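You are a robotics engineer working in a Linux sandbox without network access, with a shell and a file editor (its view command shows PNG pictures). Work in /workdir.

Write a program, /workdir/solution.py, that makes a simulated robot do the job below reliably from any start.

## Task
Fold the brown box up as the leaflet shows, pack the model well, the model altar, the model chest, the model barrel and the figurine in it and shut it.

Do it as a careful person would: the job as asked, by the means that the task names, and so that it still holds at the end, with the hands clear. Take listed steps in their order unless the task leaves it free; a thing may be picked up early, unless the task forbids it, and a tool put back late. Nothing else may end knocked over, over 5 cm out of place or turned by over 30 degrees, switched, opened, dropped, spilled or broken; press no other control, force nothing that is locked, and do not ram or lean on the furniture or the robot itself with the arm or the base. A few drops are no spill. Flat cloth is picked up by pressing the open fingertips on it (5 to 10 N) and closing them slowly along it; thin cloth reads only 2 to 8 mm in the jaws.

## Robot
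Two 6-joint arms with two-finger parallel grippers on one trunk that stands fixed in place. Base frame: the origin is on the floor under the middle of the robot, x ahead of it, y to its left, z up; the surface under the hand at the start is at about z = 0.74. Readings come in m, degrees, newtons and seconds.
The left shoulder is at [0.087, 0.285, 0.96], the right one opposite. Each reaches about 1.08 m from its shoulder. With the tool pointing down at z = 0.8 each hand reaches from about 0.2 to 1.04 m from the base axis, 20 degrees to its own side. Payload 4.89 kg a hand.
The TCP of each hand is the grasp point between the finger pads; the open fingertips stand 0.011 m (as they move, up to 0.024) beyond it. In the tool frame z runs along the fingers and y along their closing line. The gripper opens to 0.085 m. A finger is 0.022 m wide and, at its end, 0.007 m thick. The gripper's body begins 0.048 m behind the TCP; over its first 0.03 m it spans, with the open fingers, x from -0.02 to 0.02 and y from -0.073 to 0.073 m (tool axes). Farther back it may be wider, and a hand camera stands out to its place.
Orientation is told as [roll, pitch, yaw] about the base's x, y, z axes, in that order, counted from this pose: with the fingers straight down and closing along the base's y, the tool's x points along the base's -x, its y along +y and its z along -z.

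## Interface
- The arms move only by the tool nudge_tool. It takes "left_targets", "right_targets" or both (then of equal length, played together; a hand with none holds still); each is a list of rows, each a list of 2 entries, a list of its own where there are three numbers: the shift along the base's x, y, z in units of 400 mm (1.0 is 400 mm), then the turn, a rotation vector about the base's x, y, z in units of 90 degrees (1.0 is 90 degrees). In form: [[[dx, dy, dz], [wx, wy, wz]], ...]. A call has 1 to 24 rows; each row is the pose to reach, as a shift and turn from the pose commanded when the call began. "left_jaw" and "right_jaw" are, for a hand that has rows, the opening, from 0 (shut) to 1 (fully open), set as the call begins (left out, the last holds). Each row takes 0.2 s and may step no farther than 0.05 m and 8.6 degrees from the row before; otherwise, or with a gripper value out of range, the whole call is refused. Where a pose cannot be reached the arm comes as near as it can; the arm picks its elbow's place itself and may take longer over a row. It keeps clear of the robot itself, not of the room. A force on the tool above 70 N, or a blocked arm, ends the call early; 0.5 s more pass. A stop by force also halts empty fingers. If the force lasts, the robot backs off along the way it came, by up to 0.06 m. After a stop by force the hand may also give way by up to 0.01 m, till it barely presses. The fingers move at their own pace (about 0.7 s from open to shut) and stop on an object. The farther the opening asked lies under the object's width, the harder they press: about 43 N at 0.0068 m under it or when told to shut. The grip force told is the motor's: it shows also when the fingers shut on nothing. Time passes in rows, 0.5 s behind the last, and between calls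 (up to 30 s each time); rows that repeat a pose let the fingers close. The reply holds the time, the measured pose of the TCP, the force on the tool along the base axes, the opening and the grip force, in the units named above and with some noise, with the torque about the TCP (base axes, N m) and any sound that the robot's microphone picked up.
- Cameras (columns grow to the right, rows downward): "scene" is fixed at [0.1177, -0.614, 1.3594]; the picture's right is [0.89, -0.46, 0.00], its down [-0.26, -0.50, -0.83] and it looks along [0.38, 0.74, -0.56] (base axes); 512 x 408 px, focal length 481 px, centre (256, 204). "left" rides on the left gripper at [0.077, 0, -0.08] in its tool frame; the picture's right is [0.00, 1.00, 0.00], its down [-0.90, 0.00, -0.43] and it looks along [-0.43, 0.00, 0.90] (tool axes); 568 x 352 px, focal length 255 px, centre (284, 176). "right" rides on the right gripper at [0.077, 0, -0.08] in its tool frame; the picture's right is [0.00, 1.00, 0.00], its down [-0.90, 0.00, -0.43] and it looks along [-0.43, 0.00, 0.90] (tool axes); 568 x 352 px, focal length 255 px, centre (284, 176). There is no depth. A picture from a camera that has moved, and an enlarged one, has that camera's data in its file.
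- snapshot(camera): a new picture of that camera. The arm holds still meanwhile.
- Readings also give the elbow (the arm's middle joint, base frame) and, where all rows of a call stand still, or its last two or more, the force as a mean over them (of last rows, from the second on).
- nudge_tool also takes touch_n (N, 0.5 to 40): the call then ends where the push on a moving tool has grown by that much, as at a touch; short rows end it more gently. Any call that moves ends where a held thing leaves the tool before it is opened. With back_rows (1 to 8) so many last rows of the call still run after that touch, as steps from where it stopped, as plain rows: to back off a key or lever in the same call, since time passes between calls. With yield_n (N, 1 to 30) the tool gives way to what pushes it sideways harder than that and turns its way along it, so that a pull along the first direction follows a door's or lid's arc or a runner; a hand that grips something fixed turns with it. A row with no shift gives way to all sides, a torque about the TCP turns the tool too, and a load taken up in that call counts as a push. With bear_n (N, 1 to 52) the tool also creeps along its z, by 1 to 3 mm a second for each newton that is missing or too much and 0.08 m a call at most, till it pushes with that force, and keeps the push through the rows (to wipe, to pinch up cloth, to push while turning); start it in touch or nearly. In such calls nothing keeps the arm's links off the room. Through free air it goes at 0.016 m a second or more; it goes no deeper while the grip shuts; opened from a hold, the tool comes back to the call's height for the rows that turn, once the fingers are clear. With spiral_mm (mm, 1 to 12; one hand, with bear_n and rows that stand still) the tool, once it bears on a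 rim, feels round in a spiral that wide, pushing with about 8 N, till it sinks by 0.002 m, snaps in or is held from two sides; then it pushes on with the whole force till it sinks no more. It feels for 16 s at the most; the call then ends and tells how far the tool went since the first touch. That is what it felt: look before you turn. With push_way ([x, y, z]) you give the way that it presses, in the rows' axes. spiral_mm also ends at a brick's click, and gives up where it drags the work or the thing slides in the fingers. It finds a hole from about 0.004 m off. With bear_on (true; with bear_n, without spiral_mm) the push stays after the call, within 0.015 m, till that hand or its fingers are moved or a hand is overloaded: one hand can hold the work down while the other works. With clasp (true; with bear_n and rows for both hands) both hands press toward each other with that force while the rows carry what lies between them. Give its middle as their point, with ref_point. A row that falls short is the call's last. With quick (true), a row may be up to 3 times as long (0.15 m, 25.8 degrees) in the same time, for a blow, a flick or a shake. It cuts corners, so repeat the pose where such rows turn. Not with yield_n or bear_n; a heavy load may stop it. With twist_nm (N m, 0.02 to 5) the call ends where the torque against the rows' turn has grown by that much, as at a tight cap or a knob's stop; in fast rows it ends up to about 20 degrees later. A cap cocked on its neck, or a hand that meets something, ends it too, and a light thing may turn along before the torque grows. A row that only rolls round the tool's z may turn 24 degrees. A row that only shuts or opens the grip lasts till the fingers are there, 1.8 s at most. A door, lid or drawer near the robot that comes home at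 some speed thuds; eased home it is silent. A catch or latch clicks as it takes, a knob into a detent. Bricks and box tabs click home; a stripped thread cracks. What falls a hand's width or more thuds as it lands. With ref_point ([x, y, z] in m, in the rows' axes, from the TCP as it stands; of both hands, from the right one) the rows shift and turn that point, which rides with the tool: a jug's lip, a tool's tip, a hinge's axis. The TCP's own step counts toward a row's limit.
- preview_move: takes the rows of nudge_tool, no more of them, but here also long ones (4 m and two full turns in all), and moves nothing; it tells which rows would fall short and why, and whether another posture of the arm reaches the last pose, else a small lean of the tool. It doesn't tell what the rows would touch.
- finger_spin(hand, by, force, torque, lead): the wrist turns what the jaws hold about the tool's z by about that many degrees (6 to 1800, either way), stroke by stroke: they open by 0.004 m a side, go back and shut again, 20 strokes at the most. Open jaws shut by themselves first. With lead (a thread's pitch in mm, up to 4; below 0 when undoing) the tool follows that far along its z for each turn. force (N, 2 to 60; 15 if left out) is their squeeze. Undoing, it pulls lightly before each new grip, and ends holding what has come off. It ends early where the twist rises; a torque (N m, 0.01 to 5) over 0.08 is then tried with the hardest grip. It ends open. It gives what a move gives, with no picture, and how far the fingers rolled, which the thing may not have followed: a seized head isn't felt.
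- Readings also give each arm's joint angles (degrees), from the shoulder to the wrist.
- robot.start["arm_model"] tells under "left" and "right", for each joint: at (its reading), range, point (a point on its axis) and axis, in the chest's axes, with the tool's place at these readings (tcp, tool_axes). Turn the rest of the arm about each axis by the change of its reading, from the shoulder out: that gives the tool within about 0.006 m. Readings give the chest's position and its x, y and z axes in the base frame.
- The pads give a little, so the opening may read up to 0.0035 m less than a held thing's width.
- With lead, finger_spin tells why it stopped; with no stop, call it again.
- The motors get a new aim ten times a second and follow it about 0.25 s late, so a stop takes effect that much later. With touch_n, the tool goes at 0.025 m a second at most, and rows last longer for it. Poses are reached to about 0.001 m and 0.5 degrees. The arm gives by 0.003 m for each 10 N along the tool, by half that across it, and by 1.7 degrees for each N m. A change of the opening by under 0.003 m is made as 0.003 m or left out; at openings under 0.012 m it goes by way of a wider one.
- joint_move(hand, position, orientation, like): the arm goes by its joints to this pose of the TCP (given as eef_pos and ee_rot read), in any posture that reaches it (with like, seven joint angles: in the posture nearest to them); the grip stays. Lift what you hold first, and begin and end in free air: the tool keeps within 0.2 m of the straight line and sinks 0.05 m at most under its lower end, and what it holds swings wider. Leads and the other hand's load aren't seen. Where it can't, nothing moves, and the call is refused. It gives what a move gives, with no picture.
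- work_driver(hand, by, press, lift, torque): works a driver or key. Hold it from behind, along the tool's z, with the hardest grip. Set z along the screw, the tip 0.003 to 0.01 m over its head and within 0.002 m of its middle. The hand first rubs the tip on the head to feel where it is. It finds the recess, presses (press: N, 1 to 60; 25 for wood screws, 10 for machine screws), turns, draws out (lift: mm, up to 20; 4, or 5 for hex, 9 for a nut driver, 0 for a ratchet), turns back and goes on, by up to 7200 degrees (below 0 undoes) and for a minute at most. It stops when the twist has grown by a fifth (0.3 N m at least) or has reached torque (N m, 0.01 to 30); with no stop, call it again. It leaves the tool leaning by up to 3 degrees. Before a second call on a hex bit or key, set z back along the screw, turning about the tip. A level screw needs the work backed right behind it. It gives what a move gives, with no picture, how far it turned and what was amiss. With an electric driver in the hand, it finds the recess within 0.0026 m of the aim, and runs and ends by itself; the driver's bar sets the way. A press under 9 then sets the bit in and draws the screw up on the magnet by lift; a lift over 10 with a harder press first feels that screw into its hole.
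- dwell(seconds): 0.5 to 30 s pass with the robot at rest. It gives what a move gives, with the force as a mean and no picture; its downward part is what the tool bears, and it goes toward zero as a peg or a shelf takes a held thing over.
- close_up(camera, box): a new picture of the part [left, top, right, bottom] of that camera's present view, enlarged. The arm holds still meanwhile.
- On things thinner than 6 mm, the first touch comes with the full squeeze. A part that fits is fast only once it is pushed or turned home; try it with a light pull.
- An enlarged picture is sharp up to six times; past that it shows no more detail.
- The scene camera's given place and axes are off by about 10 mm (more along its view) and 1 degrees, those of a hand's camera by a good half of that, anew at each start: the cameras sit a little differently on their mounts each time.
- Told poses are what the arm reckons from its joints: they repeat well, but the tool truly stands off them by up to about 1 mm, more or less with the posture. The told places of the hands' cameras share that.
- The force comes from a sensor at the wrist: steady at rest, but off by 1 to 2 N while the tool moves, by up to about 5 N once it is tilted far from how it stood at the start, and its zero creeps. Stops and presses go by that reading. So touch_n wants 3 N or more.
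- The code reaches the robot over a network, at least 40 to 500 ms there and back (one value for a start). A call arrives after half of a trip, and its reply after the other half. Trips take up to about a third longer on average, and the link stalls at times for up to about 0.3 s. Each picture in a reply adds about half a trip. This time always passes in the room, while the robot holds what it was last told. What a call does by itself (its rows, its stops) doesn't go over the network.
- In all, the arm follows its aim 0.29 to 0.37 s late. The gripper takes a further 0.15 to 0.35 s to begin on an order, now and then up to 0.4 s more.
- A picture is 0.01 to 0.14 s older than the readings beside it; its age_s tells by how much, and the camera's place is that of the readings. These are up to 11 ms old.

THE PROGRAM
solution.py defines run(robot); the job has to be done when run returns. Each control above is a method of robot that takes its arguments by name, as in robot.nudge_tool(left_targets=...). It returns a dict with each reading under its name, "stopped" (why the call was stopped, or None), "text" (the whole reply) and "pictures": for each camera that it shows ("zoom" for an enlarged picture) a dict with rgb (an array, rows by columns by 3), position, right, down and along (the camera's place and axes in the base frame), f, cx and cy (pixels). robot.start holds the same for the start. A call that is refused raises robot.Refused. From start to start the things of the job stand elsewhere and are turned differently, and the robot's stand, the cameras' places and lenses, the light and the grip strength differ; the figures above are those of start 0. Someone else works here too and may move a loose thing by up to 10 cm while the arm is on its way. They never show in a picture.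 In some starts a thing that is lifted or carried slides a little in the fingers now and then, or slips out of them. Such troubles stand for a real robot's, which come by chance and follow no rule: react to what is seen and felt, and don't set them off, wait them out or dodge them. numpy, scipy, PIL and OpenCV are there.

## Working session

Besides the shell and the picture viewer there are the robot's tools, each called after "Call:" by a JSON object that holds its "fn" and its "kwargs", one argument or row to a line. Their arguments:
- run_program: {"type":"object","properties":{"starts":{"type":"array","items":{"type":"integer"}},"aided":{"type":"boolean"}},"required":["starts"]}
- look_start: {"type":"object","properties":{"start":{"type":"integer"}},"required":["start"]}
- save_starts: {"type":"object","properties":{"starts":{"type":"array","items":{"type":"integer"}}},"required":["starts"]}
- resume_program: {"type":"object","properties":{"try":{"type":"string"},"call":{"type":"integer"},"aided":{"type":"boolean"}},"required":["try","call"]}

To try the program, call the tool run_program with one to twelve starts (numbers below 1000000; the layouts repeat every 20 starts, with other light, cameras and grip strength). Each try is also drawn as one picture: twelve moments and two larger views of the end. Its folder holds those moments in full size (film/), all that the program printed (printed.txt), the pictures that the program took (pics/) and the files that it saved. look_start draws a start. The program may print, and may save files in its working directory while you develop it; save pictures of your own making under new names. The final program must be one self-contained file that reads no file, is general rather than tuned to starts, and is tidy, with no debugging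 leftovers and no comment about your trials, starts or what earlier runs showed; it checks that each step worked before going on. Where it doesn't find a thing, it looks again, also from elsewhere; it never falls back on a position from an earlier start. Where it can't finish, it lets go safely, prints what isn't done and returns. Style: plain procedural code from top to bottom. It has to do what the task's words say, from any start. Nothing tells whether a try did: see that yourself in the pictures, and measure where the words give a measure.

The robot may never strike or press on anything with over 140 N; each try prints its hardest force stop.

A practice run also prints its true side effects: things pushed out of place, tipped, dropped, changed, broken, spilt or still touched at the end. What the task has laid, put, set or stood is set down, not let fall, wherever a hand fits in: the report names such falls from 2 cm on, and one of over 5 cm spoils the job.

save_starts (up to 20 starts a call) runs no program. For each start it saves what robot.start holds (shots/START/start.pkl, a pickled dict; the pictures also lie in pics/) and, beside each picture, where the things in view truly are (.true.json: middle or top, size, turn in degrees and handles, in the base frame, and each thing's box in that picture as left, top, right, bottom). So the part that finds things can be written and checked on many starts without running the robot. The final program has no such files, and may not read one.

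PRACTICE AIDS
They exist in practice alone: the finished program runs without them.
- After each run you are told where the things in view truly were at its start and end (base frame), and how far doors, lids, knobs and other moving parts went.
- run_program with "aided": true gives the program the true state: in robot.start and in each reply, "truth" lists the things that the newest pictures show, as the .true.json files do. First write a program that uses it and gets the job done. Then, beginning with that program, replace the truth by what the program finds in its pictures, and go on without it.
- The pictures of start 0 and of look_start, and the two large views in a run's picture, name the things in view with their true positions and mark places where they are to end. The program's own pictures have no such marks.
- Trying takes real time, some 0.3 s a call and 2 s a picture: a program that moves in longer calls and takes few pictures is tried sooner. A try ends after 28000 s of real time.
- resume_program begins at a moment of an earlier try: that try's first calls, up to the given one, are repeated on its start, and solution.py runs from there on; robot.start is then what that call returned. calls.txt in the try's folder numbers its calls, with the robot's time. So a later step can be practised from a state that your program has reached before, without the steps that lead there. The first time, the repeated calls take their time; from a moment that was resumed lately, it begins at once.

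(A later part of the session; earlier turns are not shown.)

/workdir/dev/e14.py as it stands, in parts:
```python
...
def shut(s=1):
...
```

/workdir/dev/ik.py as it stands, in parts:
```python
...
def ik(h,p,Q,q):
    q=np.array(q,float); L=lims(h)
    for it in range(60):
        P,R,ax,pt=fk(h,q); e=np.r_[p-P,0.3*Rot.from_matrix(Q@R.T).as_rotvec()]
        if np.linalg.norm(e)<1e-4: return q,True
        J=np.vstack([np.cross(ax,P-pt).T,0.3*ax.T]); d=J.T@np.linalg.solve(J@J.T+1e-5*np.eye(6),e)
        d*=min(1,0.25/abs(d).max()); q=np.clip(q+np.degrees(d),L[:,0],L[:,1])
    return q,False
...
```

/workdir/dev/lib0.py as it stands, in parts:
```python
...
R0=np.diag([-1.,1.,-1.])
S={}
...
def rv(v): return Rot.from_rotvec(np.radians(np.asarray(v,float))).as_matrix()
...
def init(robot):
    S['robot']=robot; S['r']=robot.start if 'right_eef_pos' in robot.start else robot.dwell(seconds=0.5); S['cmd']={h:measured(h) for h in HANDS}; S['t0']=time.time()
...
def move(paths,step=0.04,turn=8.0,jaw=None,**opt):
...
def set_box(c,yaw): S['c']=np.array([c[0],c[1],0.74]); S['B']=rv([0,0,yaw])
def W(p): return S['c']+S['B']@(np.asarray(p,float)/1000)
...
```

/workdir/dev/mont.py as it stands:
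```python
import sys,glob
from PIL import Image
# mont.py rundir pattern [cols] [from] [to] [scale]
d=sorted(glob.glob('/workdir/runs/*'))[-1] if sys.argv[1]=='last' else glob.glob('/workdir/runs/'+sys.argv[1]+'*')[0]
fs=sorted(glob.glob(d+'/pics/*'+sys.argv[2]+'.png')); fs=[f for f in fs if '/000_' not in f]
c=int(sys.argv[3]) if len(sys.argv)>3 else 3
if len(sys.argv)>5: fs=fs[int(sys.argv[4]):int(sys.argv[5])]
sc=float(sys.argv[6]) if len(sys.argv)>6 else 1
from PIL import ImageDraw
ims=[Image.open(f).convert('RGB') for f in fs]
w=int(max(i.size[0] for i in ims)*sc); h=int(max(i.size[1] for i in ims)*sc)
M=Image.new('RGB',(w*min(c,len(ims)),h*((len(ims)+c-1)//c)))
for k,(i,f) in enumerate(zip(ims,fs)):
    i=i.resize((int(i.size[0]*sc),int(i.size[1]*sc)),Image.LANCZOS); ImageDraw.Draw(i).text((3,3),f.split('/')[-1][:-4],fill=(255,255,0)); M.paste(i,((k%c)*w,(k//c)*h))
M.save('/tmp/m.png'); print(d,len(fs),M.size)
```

Call:
{"fn": "resume_program", "kwargs": {
  "try": "032_start4",
  "call": 193,
  "aided": true
}}

```text
start 4: the program ran to its end; ended at 588 s after 52 calls; force stops 0; side effects: none; picture: runs/033_start4/film.png
truly, at the start (base frame, m): brown box middle [0.536, -0.048, 0.741], turned -96.0 degrees; model well middle [0.466, -0.22, 0.749], turned 74.0 degrees; brown box inside top [0.538, -0.048, 0.742], turned -96.0 degrees; model altar middle [0.702, 0.112, 0.75], turned -170.0 degrees; model chest middle [0.698, -0.25, 0.751], turned -126.0 degrees; model barrel middle [0.76, 0.11, 0.752], turned 173.0 degrees; figurine middle [0.67, 0.176, 0.753], turned -166.0 degrees; brown box left side middle [0.547, 0.052, 0.741], turned to -0.0 degrees (shut 90.0, open 0.0); brown box left back ear middle [0.631, 0.043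, 0.741], turned to 0.0 degrees (shut 90.0, open 0.0); brown box left front ear middle [0.46, 0.061, 0.741], turned to -0.0 degrees (shut 90.0, open 0.0); crypt wall tile middle [0.565, -0.385, 0.771], turned -87.0 degrees; crypt corner tile middle [0.65, -0.385, 0.777], turned -86.0 degrees; brown box right back ear middle [0.61, -0.157, 0.741], turned to 0.0 degrees (shut 90.0, open 0.0); brown box left lid wing middle [0.713, 0.024, 0.741], turned to 0.0 degrees (shut 90.0, open 0.0); brown box right side middle [0.526, -0.148, 0.741], turned to -0.0 degrees (shut 90.0, open 0.0); brown box right lid wing middle [0.695, -0.155, 0.741], turned to 0.0 degrees (shut 90.0, open 0.0)
truly, at the end (base frame, m): brown box middle [0.528, -0.053, 0.741], turned 0.0 degrees; model well middle [0.466, -0.22, 0.749], turned 74.0 degrees; model altar middle [0.702, 0.112, 0.75], turned -170.0 degrees; model chest middle [0.698, -0.25, 0.751], turned -126.0 degrees; model barrel middle [0.76, 0.11, 0.752], turned 173.0 degrees; figurine middle [0.67, 0.176, 0.753], turned -166.0 degrees; brown box lid middle [0.528, -0.047, 0.788], turned to 94.6 degrees (shut 90.0, open 0.0); brown box back wall middle [0.528, 0.009, 0.766], turned to 87.6 degrees (shut 90.0, open 0.0); brown box wall top middle [0.528, -0.111, 0.79], turned to 87.1 degrees (shut 90.0, open 0.0); brown box left back ear middle [0.478, 0.005, 0.766], turned to 89.5 degrees (shut 90.0, open 0.0); brown box left lid wing middle [0.455, -0.049, 0.77], turned to 87.8 degrees (shut 90.0, open 0.0); brown box front wall middle [0.528, -0.114, 0.766], turned to 89.4 degrees (shut 90.0, open 0.0); brown box inner wall middle [0.528, -0.108, 0.766], turned to 92.1 degrees (shut 90.0, open 0.0); brown box right side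 middle [0.605, -0.053, 0.766], turned to 89.6 degrees (shut 90.0, open 0.0); brown box left side middle [0.452, -0.053, 0.766], turned to 89.6 degrees (shut 90.0, open 0.0); brown box lid flap middle [0.528, -0.104, 0.765], turned to 85.1 degrees (shut 90.0, open 0.0)
truly, parts that move: brown box left side turns from 90 (shut) to 0 (open) degrees: -0 at the start, -0 to 89.6 on the way, 89.6 at the end; brown box left back ear turns from 90 (shut) to 0 (open) degrees: 0 at the start, 0 to 90.2 on the way, 89.5 at the end; brown box left front ear turns from 90 (shut) to 0 (open) degrees: -0 at the start, -0 to 90.6 on the way, 89.6 at the end; brown box right back ear turns from 90 (shut) to 0 (open) degrees: 0 at the start, 0 to 90.2 on the way, 89.5 at the end; brown box left lid wing turns from 90 (shut) to 0 (open) degrees: 0 at the start, 0 to 87.8 on the way, 87.8 at the end; brown box right side turns from 90 (shut) to 0 (open) degrees: -0 at the start, -0 to 89.9 on the way, 89.6 at the end; brown box right lid wing turns from 90 (shut) to 0 (open) degrees: 0 at the start, 0 to 89.3 on the way, 88.8 at the end; brown box lid flap turns from 90 (shut) to 0 (open) degrees: 61.4 at the start, 61.4 to 105.4 on the way, 85.1 at the end
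-1.2 -0.3  7.2] 
seat t=494.1  r tip[  0.4 -52.3  50.2] F[-2.6  0.1 10.9] 
seat t=495.3  r tip[  0.5 -51.9  49.6] F[-3.2  0.5 15.1] iw:92 wt:87
seated t=497.2  r tip[  -0.1 -150.5  149.4] F[ 0.   0.2 -0.9] lf:61 rlw:89
box [529.  -48.1 740. ] 1.7309887215076246e-15
ridge t=500.8  r tip[ -0.4 -63.2  49.1] F[0.  0.6 0. ] lf:61
up 80.3 t=504.1  l tip[  0.1 143.5  99.3] F[0.2 0.8 1.2] llw:86 l:9 lf:62
up 80.3 t=505.8  l tip[  0.4 104.8 106.9] F[0.3 1.5 0.8] bw:80 l:10 lf:62
lid t=509.0  l tip[ 0.7 54.1 84.9] F[0.5 2.3 1.8] bw:90 l:29 lf:62 rbe:90
lid t=511.4  l tip[ 0.3 33.8 58.9] F[-0.4  1.7  1.6] bw:90 lbe:90 l:54 lf:62
lid t=513.5  l tip[ 0.3 23.1 54.2] F[0.1 1.3 1.5] bw:90 l:61 lf:62
left t=516.3  r tip[  0.4 -82.   77.3] F[-0.2  0.4 -0.5] bw:90 l:61 lf:62
lid t=518.8  l tip[ 0.2 21.9 51.5] F[0.1 1.  2.1] bw:90 l:64 lf:62
flap t=520.6  l tip[ 0.2 22.2 51.2] F[0.4 1.1 1.3] r tip[  0.5 -77.4  72.8] F[-0.3  0.3  0.2] bw:90 l:64 lf:66
flap t=522.3  l tip[ 0.2 22.2 51.4] F[0.8 1.6 1.7] r tip[  0.2 -69.6  67.7] F[-0.1  0.1 -0.2] bw:90 l:64 lf:79
flap t=523.8  l tip[ 0.2 22.2 51.4] F[0.4 1.4 1.5] r tip[  0.3 -63.3  64.8] F[ 0.1 -0.5  0. ] bw:90 l:65 lf:86
flap t=525.0  l tip[ 0.2 22.3 51.4] F[0.2 2.  1.8] r tip[  0.1 -58.4  62.9] F[ 0.4 -0.4 -0.3] bw:89 l:66 lf:90
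flap t=526.3  l tip[ 0.3 22.4 51.6] F[0.  2.6 2.1] r tip[  0.2 -53.9  62.7] F[-0.2 -1.3 -1. ] bw:89 l:66 lf:98
flap t=527.5  l tip[ 0.3 22.4 51.7] F[0.6 2.6 2.3] r tip[  0.2 -49.7  62.4] F[-0.  -1.3 -0.9] bw:89 l:66 lf:105
in t=529.2  l tip[-0.2 21.7 49.3] F[0.2 1.7 2.8] r tip[  0.3 -50.4  60.5] F[-0.  -1.1 -0.9] bw:90 l:68 lf:105
in t=530.4  l tip[-0.1 21.4 47.9] F[0.  3.3 1.8] r tip[ -0.1 -52.3  58.5] F[-0.3 -1.  -0.8] bw:90 l:71 lf:102
in t=531.8  l tip[ 0.2 21.1 45.4] F[-0.1  1.7  2.2] r tip[ -0.3 -53.8  57.6] F[-0.1  0.5 -0.1] bw:90 l:74 lf:99
off t=534.0  l tip[ 0.2 21.2 45.2] F[-0.5  1.3  2.1] r tip[  0.4 -80.4  69.5] F[ 0.1  0.9 -0.5] bw:89 l:76 lf:97
home t=535.6  l tip[-0.2 19.9 42.4] F[0.7 1.1 1.5] bw:86 l:82 lf:94
home t=537.1  l tip[-0.5 20.2 39.3] F[0.8 0.8 1.3] bw:87 l:86 lf:92
home t=538.4  l tip[-0.1 20.8 36.2] F[0.4 1.1 1. ] bw:87 l:90 lf:89
home t=539.6  l tip[-0.1 20.4 34.2] F[0.  0.8 0.5] bw:88 l:92 lf:87
home t=540.7  l tip[ 0.  20.7 33. ] F[0.5 0.3 1.7] bw:88 l:94 lf:86
rel t=551.9  l tip[-0.1 20.4 41.2] F[0.  0.8 0.5] bw:88 l:95 lf:85
rel t=554.5  l tip[ -0.2  24.1 100.9] F[ 0.1 -0.  -0.2] bw:88 l:95 lf:85
end t=586.9  l tip[ -0.2  24.  100.7] F[ 0.   0.3 -0.3] bw:88 llw:88 l:95
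```

View /workdir/runs/033_start4/film.png

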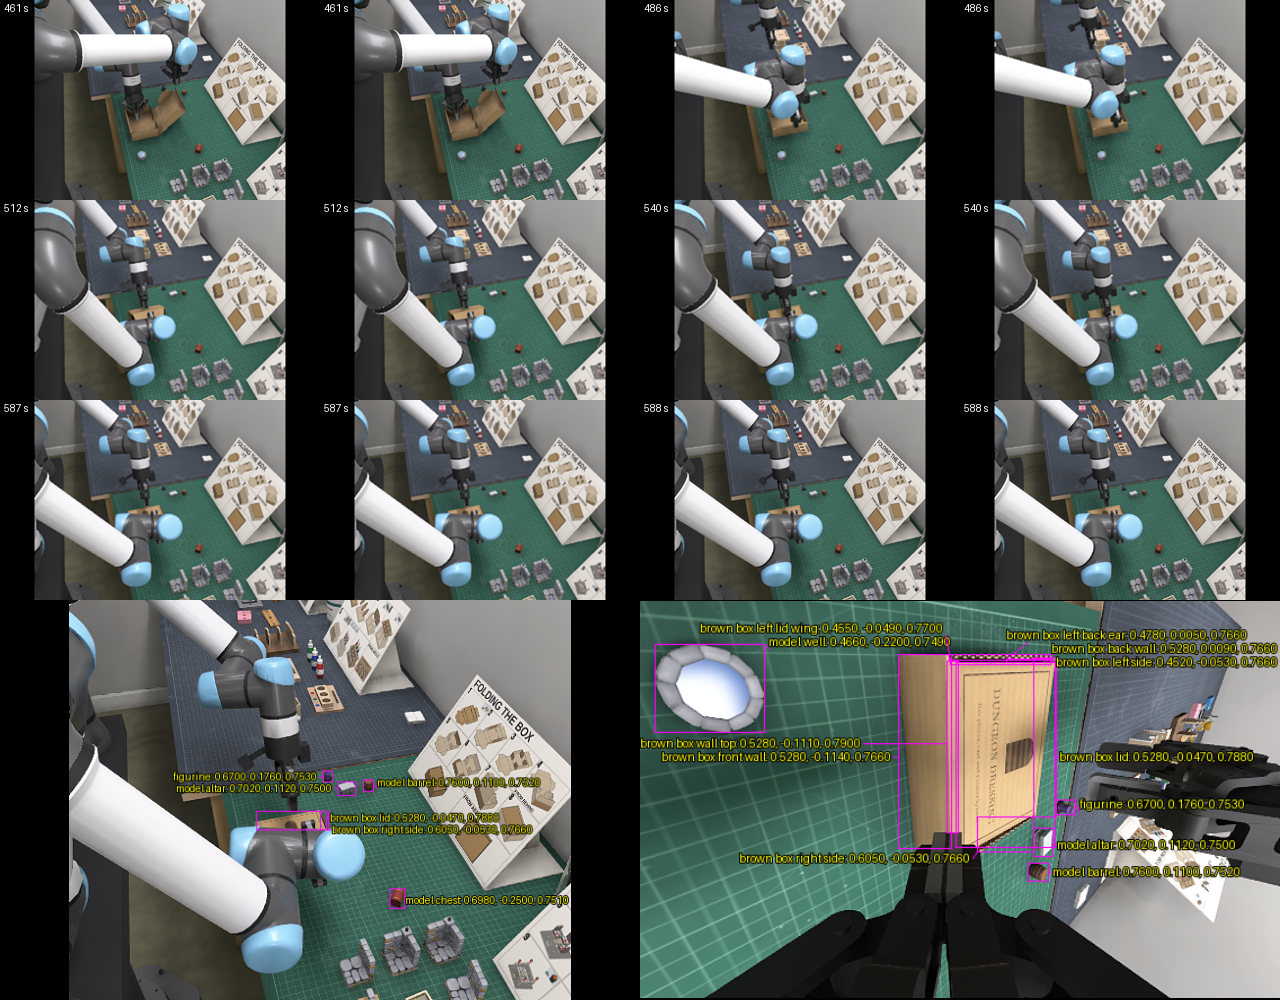

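```bash
cd /workdir; head -8 runs/033_start4/printed.txt
```

```text
   sync right [-0.4  0.6  1. ] 0.1
seat t=490.3  r tip[  0.3 -52.7  51.9] F[0.1 0.8 1. ] bw:42 fw:90 iw:99 lbe:87 lfe:90 ls:89 rbe:88 rs:89 wt:80
   SOUND ['heard: click, click']
   >> ['heard: click, click']
seat t=491.6  r tip[  0.5 -52.6  51.3] F[-0.7  0.2  4.5] iw:95 wt:84
seat t=492.8  r tip[  0.5 -52.6  51. ] F[-1.2 -0.3  7.2] 
seat t=494.1  r tip[  0.4 -52.3  50.2] F[-2.6  0.1 10.9] 
seat t=495.3  r tip[  0.5 -51.9  49.6] F[-3.2  0.5 15.1] iw:92 wt:87
```

```bash
cd /workdir; cut -c1-150 runs/023_start4/printed.txt; echo; cut -c1-150 runs/022_start4/printed.txt | tail -32
```

```text
box [604.  -52.2 740. ] -90.0
up t=250.4  r tip[ 30.  -59.7  66. ] F[-0.6 -1.2  1.4] fw:90 iw:27 lbe:88 lfe:90 ls:82 rbe:88 rfe:90 wt:5
over t=252.1  r tip[ 29.9 -52.3  61.6] F[-0.3 -2.5  4.8] fw:91 iw:40 lfe:98 rfe:99 wt:12
over t=253.4  r tip[ 30.1 -49.6  58.4] F[-0.1 -0.7  9.5] fw:92 iw:49 rfe:100 wt:19
down t=255.0  r tip[ 29.9 -39.   54.6] F[-0.4 -9.4 16.3] fw:95 iw:36 lfe:122 rfe:122 rs:81 wt:46
down t=256.3  r tip[ 29.9 -38.7  54.2] F[  1.7 -10.   25.9] fw:95 iw:30 wt:51
down t=257.5  r tip[ 29.9 -38.4  53.8] F[  3.2 -13.   38.8] fw:95 iw:23 lfe:123 rfe:123 wt:57
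down t=258.8  r tip[ 29.9 -38.2  53.4] F[  4.4 -15.8  50.4] fw:95 iw:16 wt:62
held t=265.9  r tip[ 29.8 -37.9  52.4] F[  4.3 -14.9  48.7] fw:94 iw:10 lfe:128 rfe:128 rs:83 wt:70
rel t=268.4  r tip[  30.2 -116.5   90.6] F[-0.3  0.3 -0.7] fw:54 iw:24 lfe:87 rfe:87 wt:39
in 32.0 t=272.4  r tip[ 30.3 -97.8  61.1] F[-0.9 -1.3  0. ] fw:54 iw:24 wt:39
in 32.0 t=274.3  r tip[ 30.1 -72.8  52.9] F[-1.1 -1.7  1.5] fw:64 iw:30 wt:52
in 32.0 t=275.7  r tip[ 30.  -57.4  47.6] F[ 0.2 -1.5  1.4] fw:76 iw:33 wt:58
in 32.4 t=277.0  r tip[ 30.  -48.9  42.2] F[-1.4 -1.5  3.4] fw:84 iw:38 lfe:96 ls:85 rfe:96 wt:60
in 32.4 t=278.6  r tip[ 29.9 -47.1  32.8] F[-1.4 -0.5  2.7] fw:90 iw:44 lfe:93 ls:88 rfe:93 rs:88 wt:78
in 32.4 t=280.1  r tip[ 30.2 -45.6  23.7] F[0.1 0.3 2.1] fw:88 iw:44 lfe:90 rfe:90 wt:92
close 21.2 t=281.9  r tip[ 29.8 -51.   18.4] F[-0.7  4.8  0.6] fw:89 iw:63 ls:90 rs:90 wt:98
close 17.9 t=283.3  r tip[ 29.3 -52.5  18.9] F[-0.4 10.4 -0.4] fw:89 iw:67 wt:95
close 10.8 t=285.6  r tip[ 29.  -56.9  20.7] F[-0.5  3.2  6.1] fw:89 iw:102 wt:72
open t=288.5  r tip[ 29.2 -58.5  20.7] F[-0.3  0.2 -0.5] fw:90 iw:102 wt:77
end t=289.9  r tip[ 30.2 -58.4 111. ] F[-0.2  0.  -0.8] fw:90 iw:102 wt:77

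box [600. -52. 740.] -90.0
pre t=230.4  r tip[  10.3 -166.8    0. ] F[ 0.1 -9.1  4.7] lbe:88 lfe:87 ls:82 rbe:88 rs:83
lift t=233.7  r tip[  10.8 -141.2   40.9] F[ 2.3 -7.8  7.9] iw:50 rfe:87 wt:10
rel t=235.6  r tip[  10.2 -175.1    2.8] F[-0.4  0.3  0.1] iw:21
up t=240.6  r tip[  9.8 -97.3  72.4] F[ 0.6 -2.1  0.8] fw:48 iw:43 wt:12
over t=243.9  r tip[ 10.1 -50.1  76.6] F[-0.8 -1.   1.2] fw:83 iw:39 wt:10
rel t=246.0  r tip[  10.  -141.5   69.3] F[-0.3 -0.2 -0.6] fw:41 iw:23 wt:2
up t=251.7  r tip[ 30.2 -74.3  64.4] F[ 0.8 -1.8  1. ] fw:91 iw:28 lfe:91 rfe:90 wt:5
over t=253.4  r tip[ 29.9 -65.7  60.2] F[ 0.3 -0.9  6.3] fw:91 iw:41 lfe:97 rfe:98 wt:11
over t=254.6  r tip[ 29.4 -64.6  57.1] F[ 0.1 -0.4  7.9] fw:91 iw:44 wt:13
flat t=256.8  r tip[ 29.6 -55.1  49.6] F[-1.1  0.   6.2] fw:89 iw:54 lfe:90 rfe:90 wt:17
down t=258.6  r tip[ 29.5 -56.   38.9] F[-1.8 -0.1  4.8] fw:80 iw:68 lfe:88 rfe:88 wt:16
close 29.6 t=260.5  r tip[ 29.5 -50.5  39.4] F[-1.8 -0.6  4.9] fw:89 iw:63 lfe:90 rfe:90 wt:12
down t=261.9  r tip[ 29.3 -50.8  28. ] F[-0.5 -0.2  8.5] fw:88 iw:78 wt:15
close 34.5 t=263.4  r tip[ 29.5 -54.1  26.9] F[-0.5 -0.1  5.6] fw:84 iw:83 wt:15
down t=264.7  r tip[ 29.5 -53.7  21.6] F[-1.7  0.1  7.7] fw:84 iw:90 wt:15
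   >> ['stopped in row 3 (right hand): the held thing left the tool; the commanded pose is now the measured one']
close 35.2 t=266.3  r tip[ 29.4 -54.6  23. ] F[ 1.  -0.9  4.6] fw:83 iw:90 wt:14
   >> ['stopped in row 2 (right hand): the held thing left the tool; the commanded pose is now the measured one']
down t=268.1  r tip[ 29.4 -55.7  23. ] F[ 1.3 -0.8  4.8] fw:81 iw:92 wt:13
open t=275.4  r tip[ 29.6 -55.6  24.6] F[ 1.  -0.9  3.2] fw:82 iw:90 wt:12
   >> ['stopped in row 3 (right hand): the held thing left the tool; the commanded pose is now the measured one']
end t=276.6  r tip[ 29.9 -58.3  94.4] F[-0.7 -0.4 -0.8] fw:50 iw:50 lfe:87 rfe:87 wt:4
```

```bash
cd /workdir
cat > dev/e15.py <<'EOF'
import json
def at(x,y,z,psi=0,tilt=0): return np.array([x,y,z]),rv([0,0,psi])@rv([0,tilt,0])@R0
def run(robot):
    init(robot); T={}
    def look(h):
        x=robot.snapshot(camera=h); T.update({t['name']:t for t in x['truth']})
    for x,z in ((0.42,1.08),(0.66,1.05)):
        move({'left':at(x,0.17,z),'right':at(x,-0.17,z)},jaw={'left':1,'right':1}); look('left'); look('right')
    b=T['brown box']; set_box(b['centre'],b['yaw']); c=W((0,50,0))
    for h,g,s in (('left','right',1),('right','left',-1)):
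        move({g:at(0.5,c[1]-s*0.35,1.05)})
        move({h:at(c[0],c[1]+s*0.02,0.97,-s*90)}); look(h)
        move({h:at(c[0],c[1]+s*0.02,0.97,0)}); look(h)
        move({h:at(c[0],c[1]-s*0.02,0.97,s*90)}); look(h)
        move({h:at(c[0],c[1]+s*0.02,0.97,0)})
    move({'right':at(0.5,c[1]-0.35,1.05),'left':at(0.5,c[1]+0.35,1.05)})
    for n in ('model well','model chest','model altar','model barrel','figurine'):
        p=T[n]['centre']; h='left' if p[1]>c[1] else 'right'
        move({h:at(p[0]+0.05,p[1],0.83,0,15)}); look(h)
    print(S['r']['text'])
    x=robot.close_up(camera='left',box=[200,60,370,200]); print({k:(v.shape if k=='rgb' else v) for k,v in x['pictures']['zoom'].items()})
EOF
cat dev/lib0.py dev/e15.py > solution.py
```

```text
(no output)
```

Call:
{"fn": "run_program", "kwargs": {
  "starts": [4,0],
  "aided": true
}}

```text
start 4: the program ran to its end; ended at 55 s after 34 calls; force stops 0; side effects: none; picture: runs/034_start4/film.png
truly, at the start (base frame, m): brown box middle [0.536, -0.048, 0.741], turned -96.0 degrees; model well middle [0.466, -0.22, 0.749], turned 74.0 degrees; brown box inside top [0.538, -0.048, 0.742], turned -96.0 degrees; model altar middle [0.702, 0.112, 0.75], turned -170.0 degrees; model chest middle [0.698, -0.25, 0.751], turned -126.0 degrees; model barrel middle [0.76, 0.11, 0.752], turned 173.0 degrees; figurine middle [0.67, 0.176, 0.753], turned -166.0 degrees; brown box left side middle [0.547, 0.052, 0.741], turned to -0.0 degrees (shut 90.0, open 0.0); brown box left back ear middle [0.631, 0.043, 0.741], turned to 0.0 degrees (shut 90.0, open 0.0); brown box left front ear middle [0.46, 0.061, 0.741], turned to -0.0 degrees (shut 90.0, open 0.0); crypt wall tile middle [0.565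, -0.385, 0.771], turned -87.0 degrees; crypt corner tile middle [0.65, -0.385, 0.777], turned -86.0 degrees; brown box right back ear middle [0.61, -0.157, 0.741], turned to 0.0 degrees (shut 90.0, open 0.0); brown box left lid wing middle [0.713, 0.024, 0.741], turned to 0.0 degrees (shut 90.0, open 0.0); brown box right side middle [0.526, -0.148, 0.741], turned to -0.0 degrees (shut 90.0, open 0.0); brown box right lid wing middle [0.695, -0.155, 0.741], turned to 0.0 degrees (shut 90.0, open 0.0)
truly, at the end (base frame, m): brown box middle [0.536, -0.048, 0.741], turned -96.0 degrees; model well middle [0.466, -0.22, 0.749], turned 74.0 degrees; brown box inside top [0.538, -0.048, 0.742], turned -96.0 degrees; model altar middle [0.702, 0.112, 0.75], turned -170.0 degrees; model chest middle [0.698, -0.25, 0.751], turned -126.0 degrees; model barrel middle [0.76, 0.11, 0.752], turned 173.0 degrees; figurine middle [0.67, 0.176, 0.753], turned -166.0 degrees; brown box right lid wing middle [0.695, -0.155, 0.741], turned to 0.0 degrees (shut 90.0, open 0.0); crypt corner tile middle [0.735, -0.385, 0.777], turned -84.0 degrees; crypt corner tile middle [0.65, -0.385, 0.777], turned -86.0 degrees; brown box left lid wing middle [0.713, 0.024, 0.741], turned to 0.0 degrees (shut 90.0, open 0.0); brown box left back ear middle [0.631, 0.043, 0.741], turned to 0.0 degrees (shut 90.0, open 0.0); brown box right back ear middle [0.61, -0.157, 0.741], turned to 0.0 degrees (shut 90.0, open 0.0); brown box lid flap middle [0.777, -0.073, 0.741], turned to 0.0 degrees (shut 90.0, open 0.0); brown box lid middle [0.701, -0.065, 0.741], turned to -0.0 degrees (shut 90.0, open 0.0); crypt wall tile middle [0.565, -0.385, 0.771], turned -87.0 degrees
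truly, parts that move: brown box left side turns from 90 (shut) to 0 (open) degrees: -0 at the start, -0 to -0 on the way, -0 at the end; brown box left back ear turns from 90 (shut) to 0 (open) degrees: 0 at the start, 0 to 0 on the way, 0 at the end; brown box left front ear turns from 90 (shut) to 0 (open) degrees: -0 at the start, -0 to -0 on the way, -0 at the end; brown box right back ear turns from 90 (shut) to 0 (open) degrees: 0 at the start, 0 to 0 on the way, 0 at the end; brown box left lid wing turns from 90 (shut) to 0 (open) degrees: 0 at the start, 0 to 0 on the way, 0 at the end; brown box right side turns from 90 (shut) to 0 (open) degrees: -0 at the start, -0 to -0 on the way, -0 at the end; brown box right lid wing turns from 90 (shut) to 0 (open) degrees: 0 at the start, 0 to 0 on the way, 0 at the end; brown box right front ear turns from 90 (shut) to 0 (open) degrees: -0 at the start, -0 to -0 on the way, -0 at the end
time: 54.6
left_eef_pos: [0.7205, 0.1758, 0.8304]
left_ee_rot: [-0.2, 15.0, -0.1]
left_force: [1.1, 0.0, -0.5]
left_moment: [0.0, 0.17, 0.0]
left_opening: 0.0852
left_gripper_force: 0.1
left_joint angles: [8.5, 45.1, 0.0, 70.6, 100.9, 87.7, 8.1]
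left_elbow: [0.3569, 0.369, 1.2601]
right_eef_pos: [0.7475, -0.25, 0.8297]
right_ee_rot: [0.0, 14.9, 0.0]
right_force: [0.4, 0.1, -0.3]
right_moment: [-0.03, 0.09, -0.01]
right_opening: 0.0852
right_gripper_force: 0.1
right_joint angles: [2.7, 45.9, 0.0, 69.2, 100.2, 89.3, 2.7]
right_elbow: [0.365, -0.398, 1.256]
left joints allow a turn about the tool's z of: [180.0, -160.0]
chest position: [-0.0001, 0.0001, 0.9599]
chest axes: [[1.0, 0.0, 0.0], [0.0, 1.0, 0.0], [0.0, 0.0, 1.0]]
{'position': array([0.7, 0.2, 0.9]), 'right': array([ 0.,  1., -0.]), 'down': array([ 1. , -0. ,  0.2]), 'along': array([ 0.2, -0. , -1. ]), 'f': 641.0, 'cx': 281.5, 'cy': 291.7, 'age_s': 0.032, 'rgb': (352, 568, 3)}

start 0: the program ran to its end; ended at 49 s after 34 calls; force stops 0; side effects: none; picture: runs/034_start0/film.png
truly, at the start (base frame, m): brown box middle [0.516, 0.054, 0.741], turned 79.0 degrees; model well middle [0.517, -0.125, 0.749], turned -27.0 degrees; brown box inside top [0.514, 0.054, 0.742], turned 79.0 degrees; model altar middle [0.575, 0.226, 0.75], turned 132.0 degrees; model chest middle [0.347, -0.211, 0.751], turned -22.0 degrees; model barrel middle [0.398, 0.237, 0.752], turned -105.0 degrees; figurine middle [0.669, 0.206, 0.753], turned 120.0 degrees; brown box left front ear middle [0.582, -0.061, 0.741], turned to -0.0 degrees (shut 90.0, open 0.0); brown box left side middle [0.497, -0.045, 0.741], turned to -0.0 degrees (shut 90.0, open 0.0); crypt corner tile middle [0.635, -0.285, 0.777], turned -84.0 degrees; crypt corner tile middle [0.55, -0.285, 0.777], turned -86.0 degrees; brown box wall top middle [0.626, 0.033, 0.741], turned to -0.0 degrees (shut 90.0, open 0.0); brown box front wall middle [0.599, 0.038, 0.741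], turned to -0.0 degrees (shut 90.0, open 0.0); brown box inner wall middle [0.652, 0.028, 0.741], turned to -0.0 degrees (shut 90.0, open 0.0); crypt wall tile middle [0.465, -0.285, 0.771], turned -87.0 degrees; brown box left back ear middle [0.414, -0.029, 0.741], turned to 0.0 degrees (shut 90.0, open 0.0)
truly, at the end (base frame, m): brown box middle [0.516, 0.054, 0.741], turned 79.0 degrees; model well middle [0.517, -0.125, 0.749], turned -27.0 degrees; brown box inside top [0.514, 0.054, 0.742], turned 79.0 degrees; model altar middle [0.575, 0.226, 0.75], turned 132.0 degrees; model chest middle [0.347, -0.211, 0.751], turned -22.0 degrees; model barrel middle [0.398, 0.237, 0.752], turned -105.0 degrees; figurine middle [0.669, 0.206, 0.753], turned 120.0 degrees; crypt wall tile middle [0.465, -0.285, 0.771], turned -87.0 degrees; brown box right front ear middle [0.62, 0.136, 0.741], turned to -0.0 degrees (shut 90.0, open 0.0); crypt corner tile middle [0.55, -0.285, 0.777], turned -86.0 degrees; model plank door middle [0.465, -0.375, 0.769], turned -90.0 degrees; door holder middle [0.465, -0.375, 0.751], turned -90.0 degrees; brown box left back ear middle [0.414, -0.029, 0.741], turned to 0.0 degrees (shut 90.0, open 0.0); brown box inner wall middle [0.652, 0.028, 0.741], turned to -0.0 degrees (shut 90.0, open 0.0); brown box right side middle [0.534, 0.153, 0.741], turned to -0.0 degrees (shut 90.0, open 0.0); brown box left side middle [0.497, -0.045, 0.741], turned to -0.0 degrees (shut 90.0, open 0.0)
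truly, parts that move: brown box left front ear turns from 90 (shut) to 0 (open) degrees: -0 at the start, -0 to -0 on the way, -0 at the end; brown box left side turns from 90 (shut) to 0 (open) degrees: -0 at the start, -0 to -0 on the way, -0 at the end; brown box wall top turns from 90 (shut) to 0 (open) degrees: -0 at the start, -0 to -0 on the way, -0 at the end; brown box front wall turns from 90 (shut) to 0 (open) degrees: -0 at the start, -0 to -0 on the way, -0 at the end; brown box inner wall turns from 90 (shut) to 0 (open) degrees: -0 at the start, -0 to -0 on the way, -0 at the end; brown box left back ear turns from 90 (shut) to 0 (open) degrees: 0 at the start, 0 to 0 on the way, 0 at the end; brown box right back ear turns from 90 (shut) to 0 (open) degrees: 0 at the start, 0 to 0 on the way, 0 at the end; brown box right lid wing turns from 90 (shut) to 0 (open) degrees: 0 at the start, 0 to 0 on the way, 0 at the end
time: 48.5
left_eef_pos: [0.719, 0.2061, 0.8302]
left_ee_rot: [0.1, 15.0, -0.1]
left_force: [-0.4, -0.3, -0.4]
left_moment: [0.04, -0.04, 0.02]
left_opening: 0.0851
left_gripper_force: 0.0
left_joint angles: [6.3, 43.8, 0.0, 73.1, 102.0, 88.5, 6.0]
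left_elbow: [0.3518, 0.381, 1.2671]
right_eef_pos: [0.3968, -0.2109, 0.8295]
right_ee_rot: [0.0, 14.9, -0.1]
right_force: [0.3, -0.4, -0.4]
right_moment: [0.05, 0.05, -0.01]
right_opening: 0.0851
right_gripper_force: 0.0
right_joint angles: [10.4, 9.5, 0.0, 128.3, 123.2, 87.3, 10.1]
right_elbow: [0.127, -0.4011, 1.3789]
left joints allow a turn about the tool's z of: [180.0, -170.0]
chest position: [0.0001, -0.0001, 0.9601]
chest axes: [[1.0, -0.0001, -0.0001], [0.0001, 1.0, 0.0], [0.0001, 0.0, 1.0]]
{'position': array([0.7, 0.2, 0.9]), 'right': array([0., 1., 0.]), 'down': array([ 1. , -0. ,  0.2]), 'along': array([ 0.2,  0. , -1. ]), 'f': 641.0, 'cx': 281.5, 'cy': 291.7, 'age_s': 0.038, 'rgb': (352, 568, 3)}
```

```bash
cd /workdir; cat runs/034_start4/pics/*_left.json | head -c 900; ls runs/034_start4/pics | head -40 | tr '\n' ' '; python3 dev/mont.py 034_start4 t 4 0 16 0.72
```

```text
{"position": [0.5121, 0.2252, 1.0562], "right": [0.0005, 1.0, -0.0012], "down": [0.9027, 0.0, 0.4302], "along": [0.4302, -0.0012, -0.9027], "f": 254.9, "cx": 284.0, "cy": 176.0, "age_s": 0.038}{"position": [0.3428, 0.169, 1.1597], "right": [0.0006, 1.0, -0.0011], "down": [0.9023, -0.0001, 0.4311], "along": [0.4311, -0.0012, -0.9023], "f": 254.9, "cx": 284.0, "cy": 176.0, "age_s": 0.047}{"position": [0.5822, 0.1695, 1.13], "right": [0.0004, 1.0, -0.0014], "down": [0.9028, 0.0002, 0.4301], "along": [0.4301, -0.0014, -0.9028], "f": 254.9, "cx": 284.0, "cy": 176.0, "age_s": 0.023}{"position": [0.5852, 0.0427, 1.0497], "right": [1.0, -0.0016, -0.0003], "down": [-0.0013, -0.9022, 0.4313], "along": [-0.0009, -0.4313, -0.9022], "f": 254.9, "cx": 284.0, "cy": 176.0, "age_s": 0.051}{"position": [0.5082, -0.0342, 1.0496], "right": [-0.0005, 1.0, 0.0007], "down": [0.9026, 0.0002, 0.4304], "along":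 [000_left.json 000_left.png 000_right.json 000_right.png 000_scene.json 000_scene.png 002_left.json 002_left.png 003_right.json 003_right.png 005_left.json 005_left.png 007_right.json 007_right.png 011_left.json 011_left.png 013_left.json 013_left.png 016_left.json 016_left.png 021_right.json 021_right.png 024_right.json 024_right.png 026_right.json 026_right.png 032_right.json 032_right.png 034_right.json 034_right.png 037_left.json 037_left.png 039_left.json 039_left.png 041_left.json 041_left.png 042_zoom.json 042_zoom.png /workdir/runs/034_start4 15 (1632, 1012)
```

View /tmp/m.png

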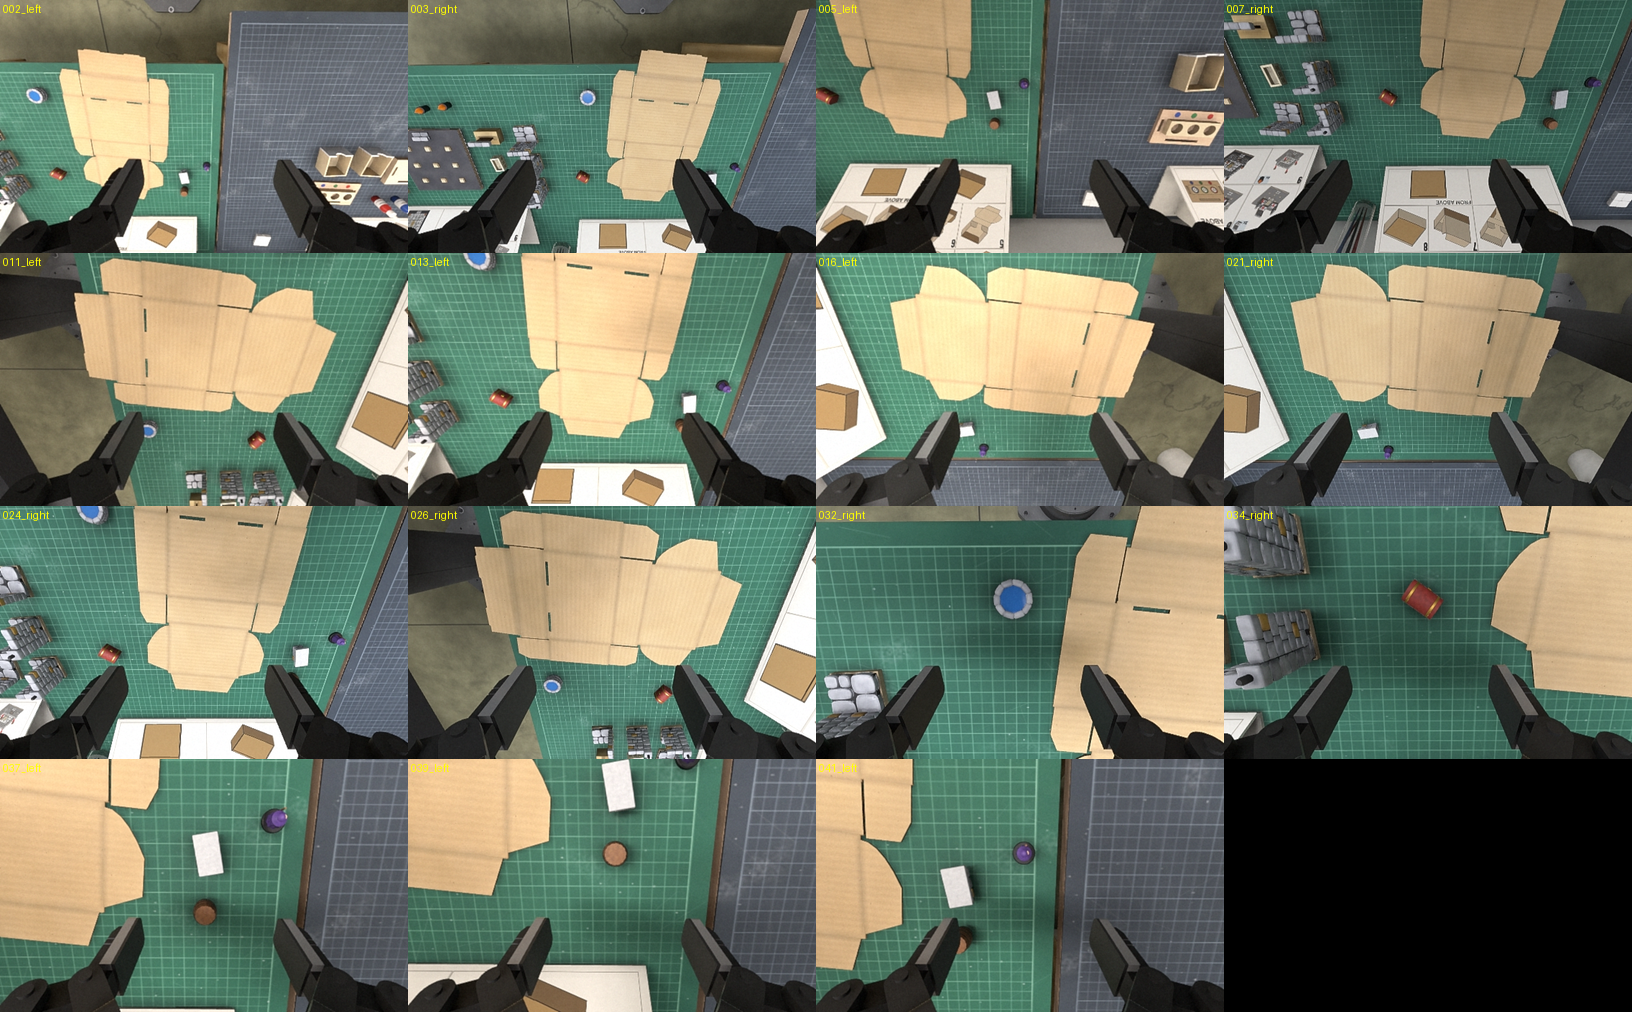

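```bash
cd /workdir; cat > dev/cal0.py <<'EOF'
import numpy as np,cv2,json,glob,sys
from scipy.optimize import least_squares
from scipy.spatial.transform import Rotation as Rot
from scipy.ndimage import map_coordinates
np.set_printoptions(precision=2,suppress=True,linewidth=200)
def load(f):
    p={k:np.array(v) for k,v in json.load(open(f[:-4]+'.json')).items()}; p['rgb']=cv2.imread(f)[...,::-1]; p['hand']=f.split('_')[-1][:-4]; return p
def cam(p,d):
    R=np.column_stack([p['right'],p['down'],p['along']]); u,_,v=np.linalg.svd(R); R=u@v
    return p['position']*1000+R@d[:3],R@Rot.from_rotvec(np.radians(d[3:6])).as_matrix()
def proj(p,d,P):
    c,R=cam(p,d); q=(P-c)@R; return q[...,:2]/q[...,2:]*p['f']+[p['cx']-.5,p['cy']-.5]
def world(b,P): return P@Rot.from_euler('z',b[2],degrees=True).as_matrix().T+[b[0],b[1],740]
def samples(half):
    O=np.array(half+[(-x,y) for x,y in half[::-1]],float); P=[];N=[];I=[]
    for i,(a,b) in enumerate(zip(O,np.roll(O,-1,0))):
        L=np.linalg.norm(b-a)
        if L<7: continue
        for t in np.arange(3,L-2.9,3): P.append(a+(b-a)*t/L); N.append([(b-a)[1]/L,-(b-a)[0]/L]); I.append((i if i<len(half) else 2*len(half)-2-i,t/L if i<len(half) else 1-t/L))
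    return np.array(P),np.array(N),np.array(I)
def measure(p,d,b,P,N,w):
    c,_=cam(p,d); N3=np.c_[N,0*N[:,0]]; P3=np.c_[P,0*P[:,0]]
    facing=((c-world(b,P3))*(world(b,N3)-world(b,0*N3))).sum(1)>0; P3[:,2]=np.where(facing,0,2.4)
    u=proj(p,d,world(b,P3)); t=proj(p,d,world(b,P3+np.cross([0,0,1],N3)))-u; n=np.c_[t[:,1],-t[:,0]]; n/=np.linalg.norm(n,axis=1)[:,None]
    n*=np.sign(((proj(p,d,world(b,P3+N3))-u)*n).sum(1))[:,None]
    s=np.arange(-w-3,w+3.1,0.5); q=u[:,None]+n[:,None]*s[:,None]
    im=p['rgb'].astype('f4'); g=cv2.GaussianBlur(im[...,0]-im[...,1],(0,0),0.7)
    v=map_coordinates(g,[q[...,1],q[...,0]],order=1,cval=0)
    sc=np.minimum(v[:,:-12]-5,-v[:,12:]-12)+ (v[:,5:-7]-v[:,7:-5]); k=sc.argmax(1); r=np.arange(len(k))
    a,z=v[r,k],v[r,k+12]; ok=(a>5)&(z<-15)
    seg=v[r[:,None],k[:,None]+np.arange(13)]; fr=np.clip((seg-z[:,None])/(a-z+1e-6)[:,None],0,1)
    off=s[k]+(fr.sum(1)-0.5)*0.5
    return P3[ok],(u+n*off[:,None])[ok],n[ok],ok,np.linalg.norm(proj(p,d,world(b,P3+N3))-u,axis=1)[ok]
def calib(pics,b,half,verbose=True):
    P,N,I=samples(half); x=np.r_[b,np.zeros(12)]
    D=lambda x,p: x[3:9] if p['hand']=='left' else x[9:15]
    for w in (14,8,4,3):
        M=[measure(p,D(x,p),x[:3],P,N,w) for p in pics]
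        f=lambda x: np.concatenate([((proj(p,D(x,p),world(x[:3],m[0]))-m[1])*m[2]).sum(1) for p,m in zip(pics,M)])
        x=least_squares(f,x,loss='cauchy',f_scale=w/6).x
    r=f(x)
    if verbose: print(x,len(r),'mad px',np.median(abs(r)))
    return x,D,M,r,I
if __name__=='__main__':
    half=[(0,-161),(24,-161),(26,-163.3),(58,-163.3),(60,-161),(70.5,-161),(73,-114.8),(77,-109.5),(77.5,-116.4),(113.5,-116.4),(123.5,-96),(125,-57.8),(125,57.8),(123.5,91),(113.5,111),(77.5,111),(72.2,114),(80,117),(88,123),(98,137),(112.2,160),(112.2,200),(72.2,217),(68,221.6),(57,262),(0,262)]
    res=0.25; X,Y=np.meshgrid(np.arange(-135,135.01,res),np.arange(275,-175.01,-res)); acc=[]
    for run,b in (('034_start4',(536,-48,-96)),('034_start0',(516,54,79))):
        fs=sorted(glob.glob(f'runs/{run}/pics/*t.png'))[2:]; pics=[load(f) for f in fs]
        x,D,M,r,I=calib(pics[:10],np.array(b,float),half)
        for p in pics[4:]:
            u=proj(p,D(x,p),world(x[:3],np.stack([X,Y,0*X+1.5],-1))).astype('f4'); im=cv2.remap(p['rgb'].copy(),u[...,0],u[...,1],cv2.INTER_CUBIC).astype('f4')
            g=im[...,0]-im[...,1]; o=np.where(im.max(-1)>70,np.clip(g,-50,35),np.nan); acc+=[o,o[:,::-1]]
    a=np.nanmedian(acc,0); np.save('/tmp/outl.npy',a)
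    im=cv2.cvtColor(np.nan_to_num((a+50)*3).astype('u1'),cv2.COLOR_GRAY2BGR)[:,540:]
    im=cv2.resize(im,None,fx=1,fy=1)
    for g in range(0,136,10): cv2.line(im,(int(g/res),0),(int(g/res),1800),(255,120,0) if g%50 else (0,0,255),1)
    for g in range(-170,276,10): cv2.line(im,(0,int((275-g)/res)),(540,int((275-g)/res)),(255,120,0) if g%50 else (0,0,255),1)
    cv2.imwrite('/tmp/m.png',np.hstack([im[:900],im[900:1800]]))
    c=max(cv2.findContours((a>-8).astype('u1'),cv2.RETR_EXTERNAL,cv2.CHAIN_APPROX_NONE)[0],key=len)
    c=cv2.approxPolyDP(c,2.0,True)[:,0]; c=np.c_[c[:,0]*res-135,275-c[:,1]*res]; print([tuple(p) for p in c[c[:,0]>0].tolist()])
EOF
python3 dev/cal0.py 2>&1 | grep -v -i warn
```

```text
[535.74 -49.2  -96.06  -3.91   1.42  -0.72  -0.23   0.12  -0.27   5.29   3.89   3.6    0.15  -0.15   0.32] 2901 mad px 0.3268049013832135
[517.87  53.84  79.18  -1.29  -2.65   0.66   0.5    0.     0.    -0.41   5.44   1.45   0.35  -0.02   0.4 ] 2695 mad px 0.5085465118019296
[(21.5, -162.0), (29.0, -164.75), (53.5, -164.75), (58.0, -163.75), (60.75, -162.25), (70.0, -161.5), (72.0, -159.5), (73.25, -131.0), (74.75, -111.5), (75.75, -110.5), (77.75, -111.5), (78.0, -115.25), (80.25, -117.75), (112.0, -117.75), (115.75, -113.75), (123.75, -96.75), (123.5, -60.0), (125.0, -56.75), (125.5, -45.5), (125.25, 50.25), (125.0, 56.75), (123.5, 60.75), (123.75, 86.75), (123.0, 94.25), (114.25, 111.75), (112.0, 113.25), (79.25, 113.5), (76.75, 110.75), (74.75, 111.25), (74.0, 112.5), (75.0, 114.25), (79.75, 115.0), (85.75, 119.0), (94.5, 127.25), (104.0, 140.75), (111.0, 154.0), (113.75, 162.25), (113.5, 198.5), (112.25, 201.0), (79.75, 213.75), (74.5, 216.5), (73.0, 221.0), (68.75, 223.25), (67.0, 225.5), (59.5, 254.25), (57.5, 260.0), (55.5, 262.25), (4.25, 263.0)]
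```

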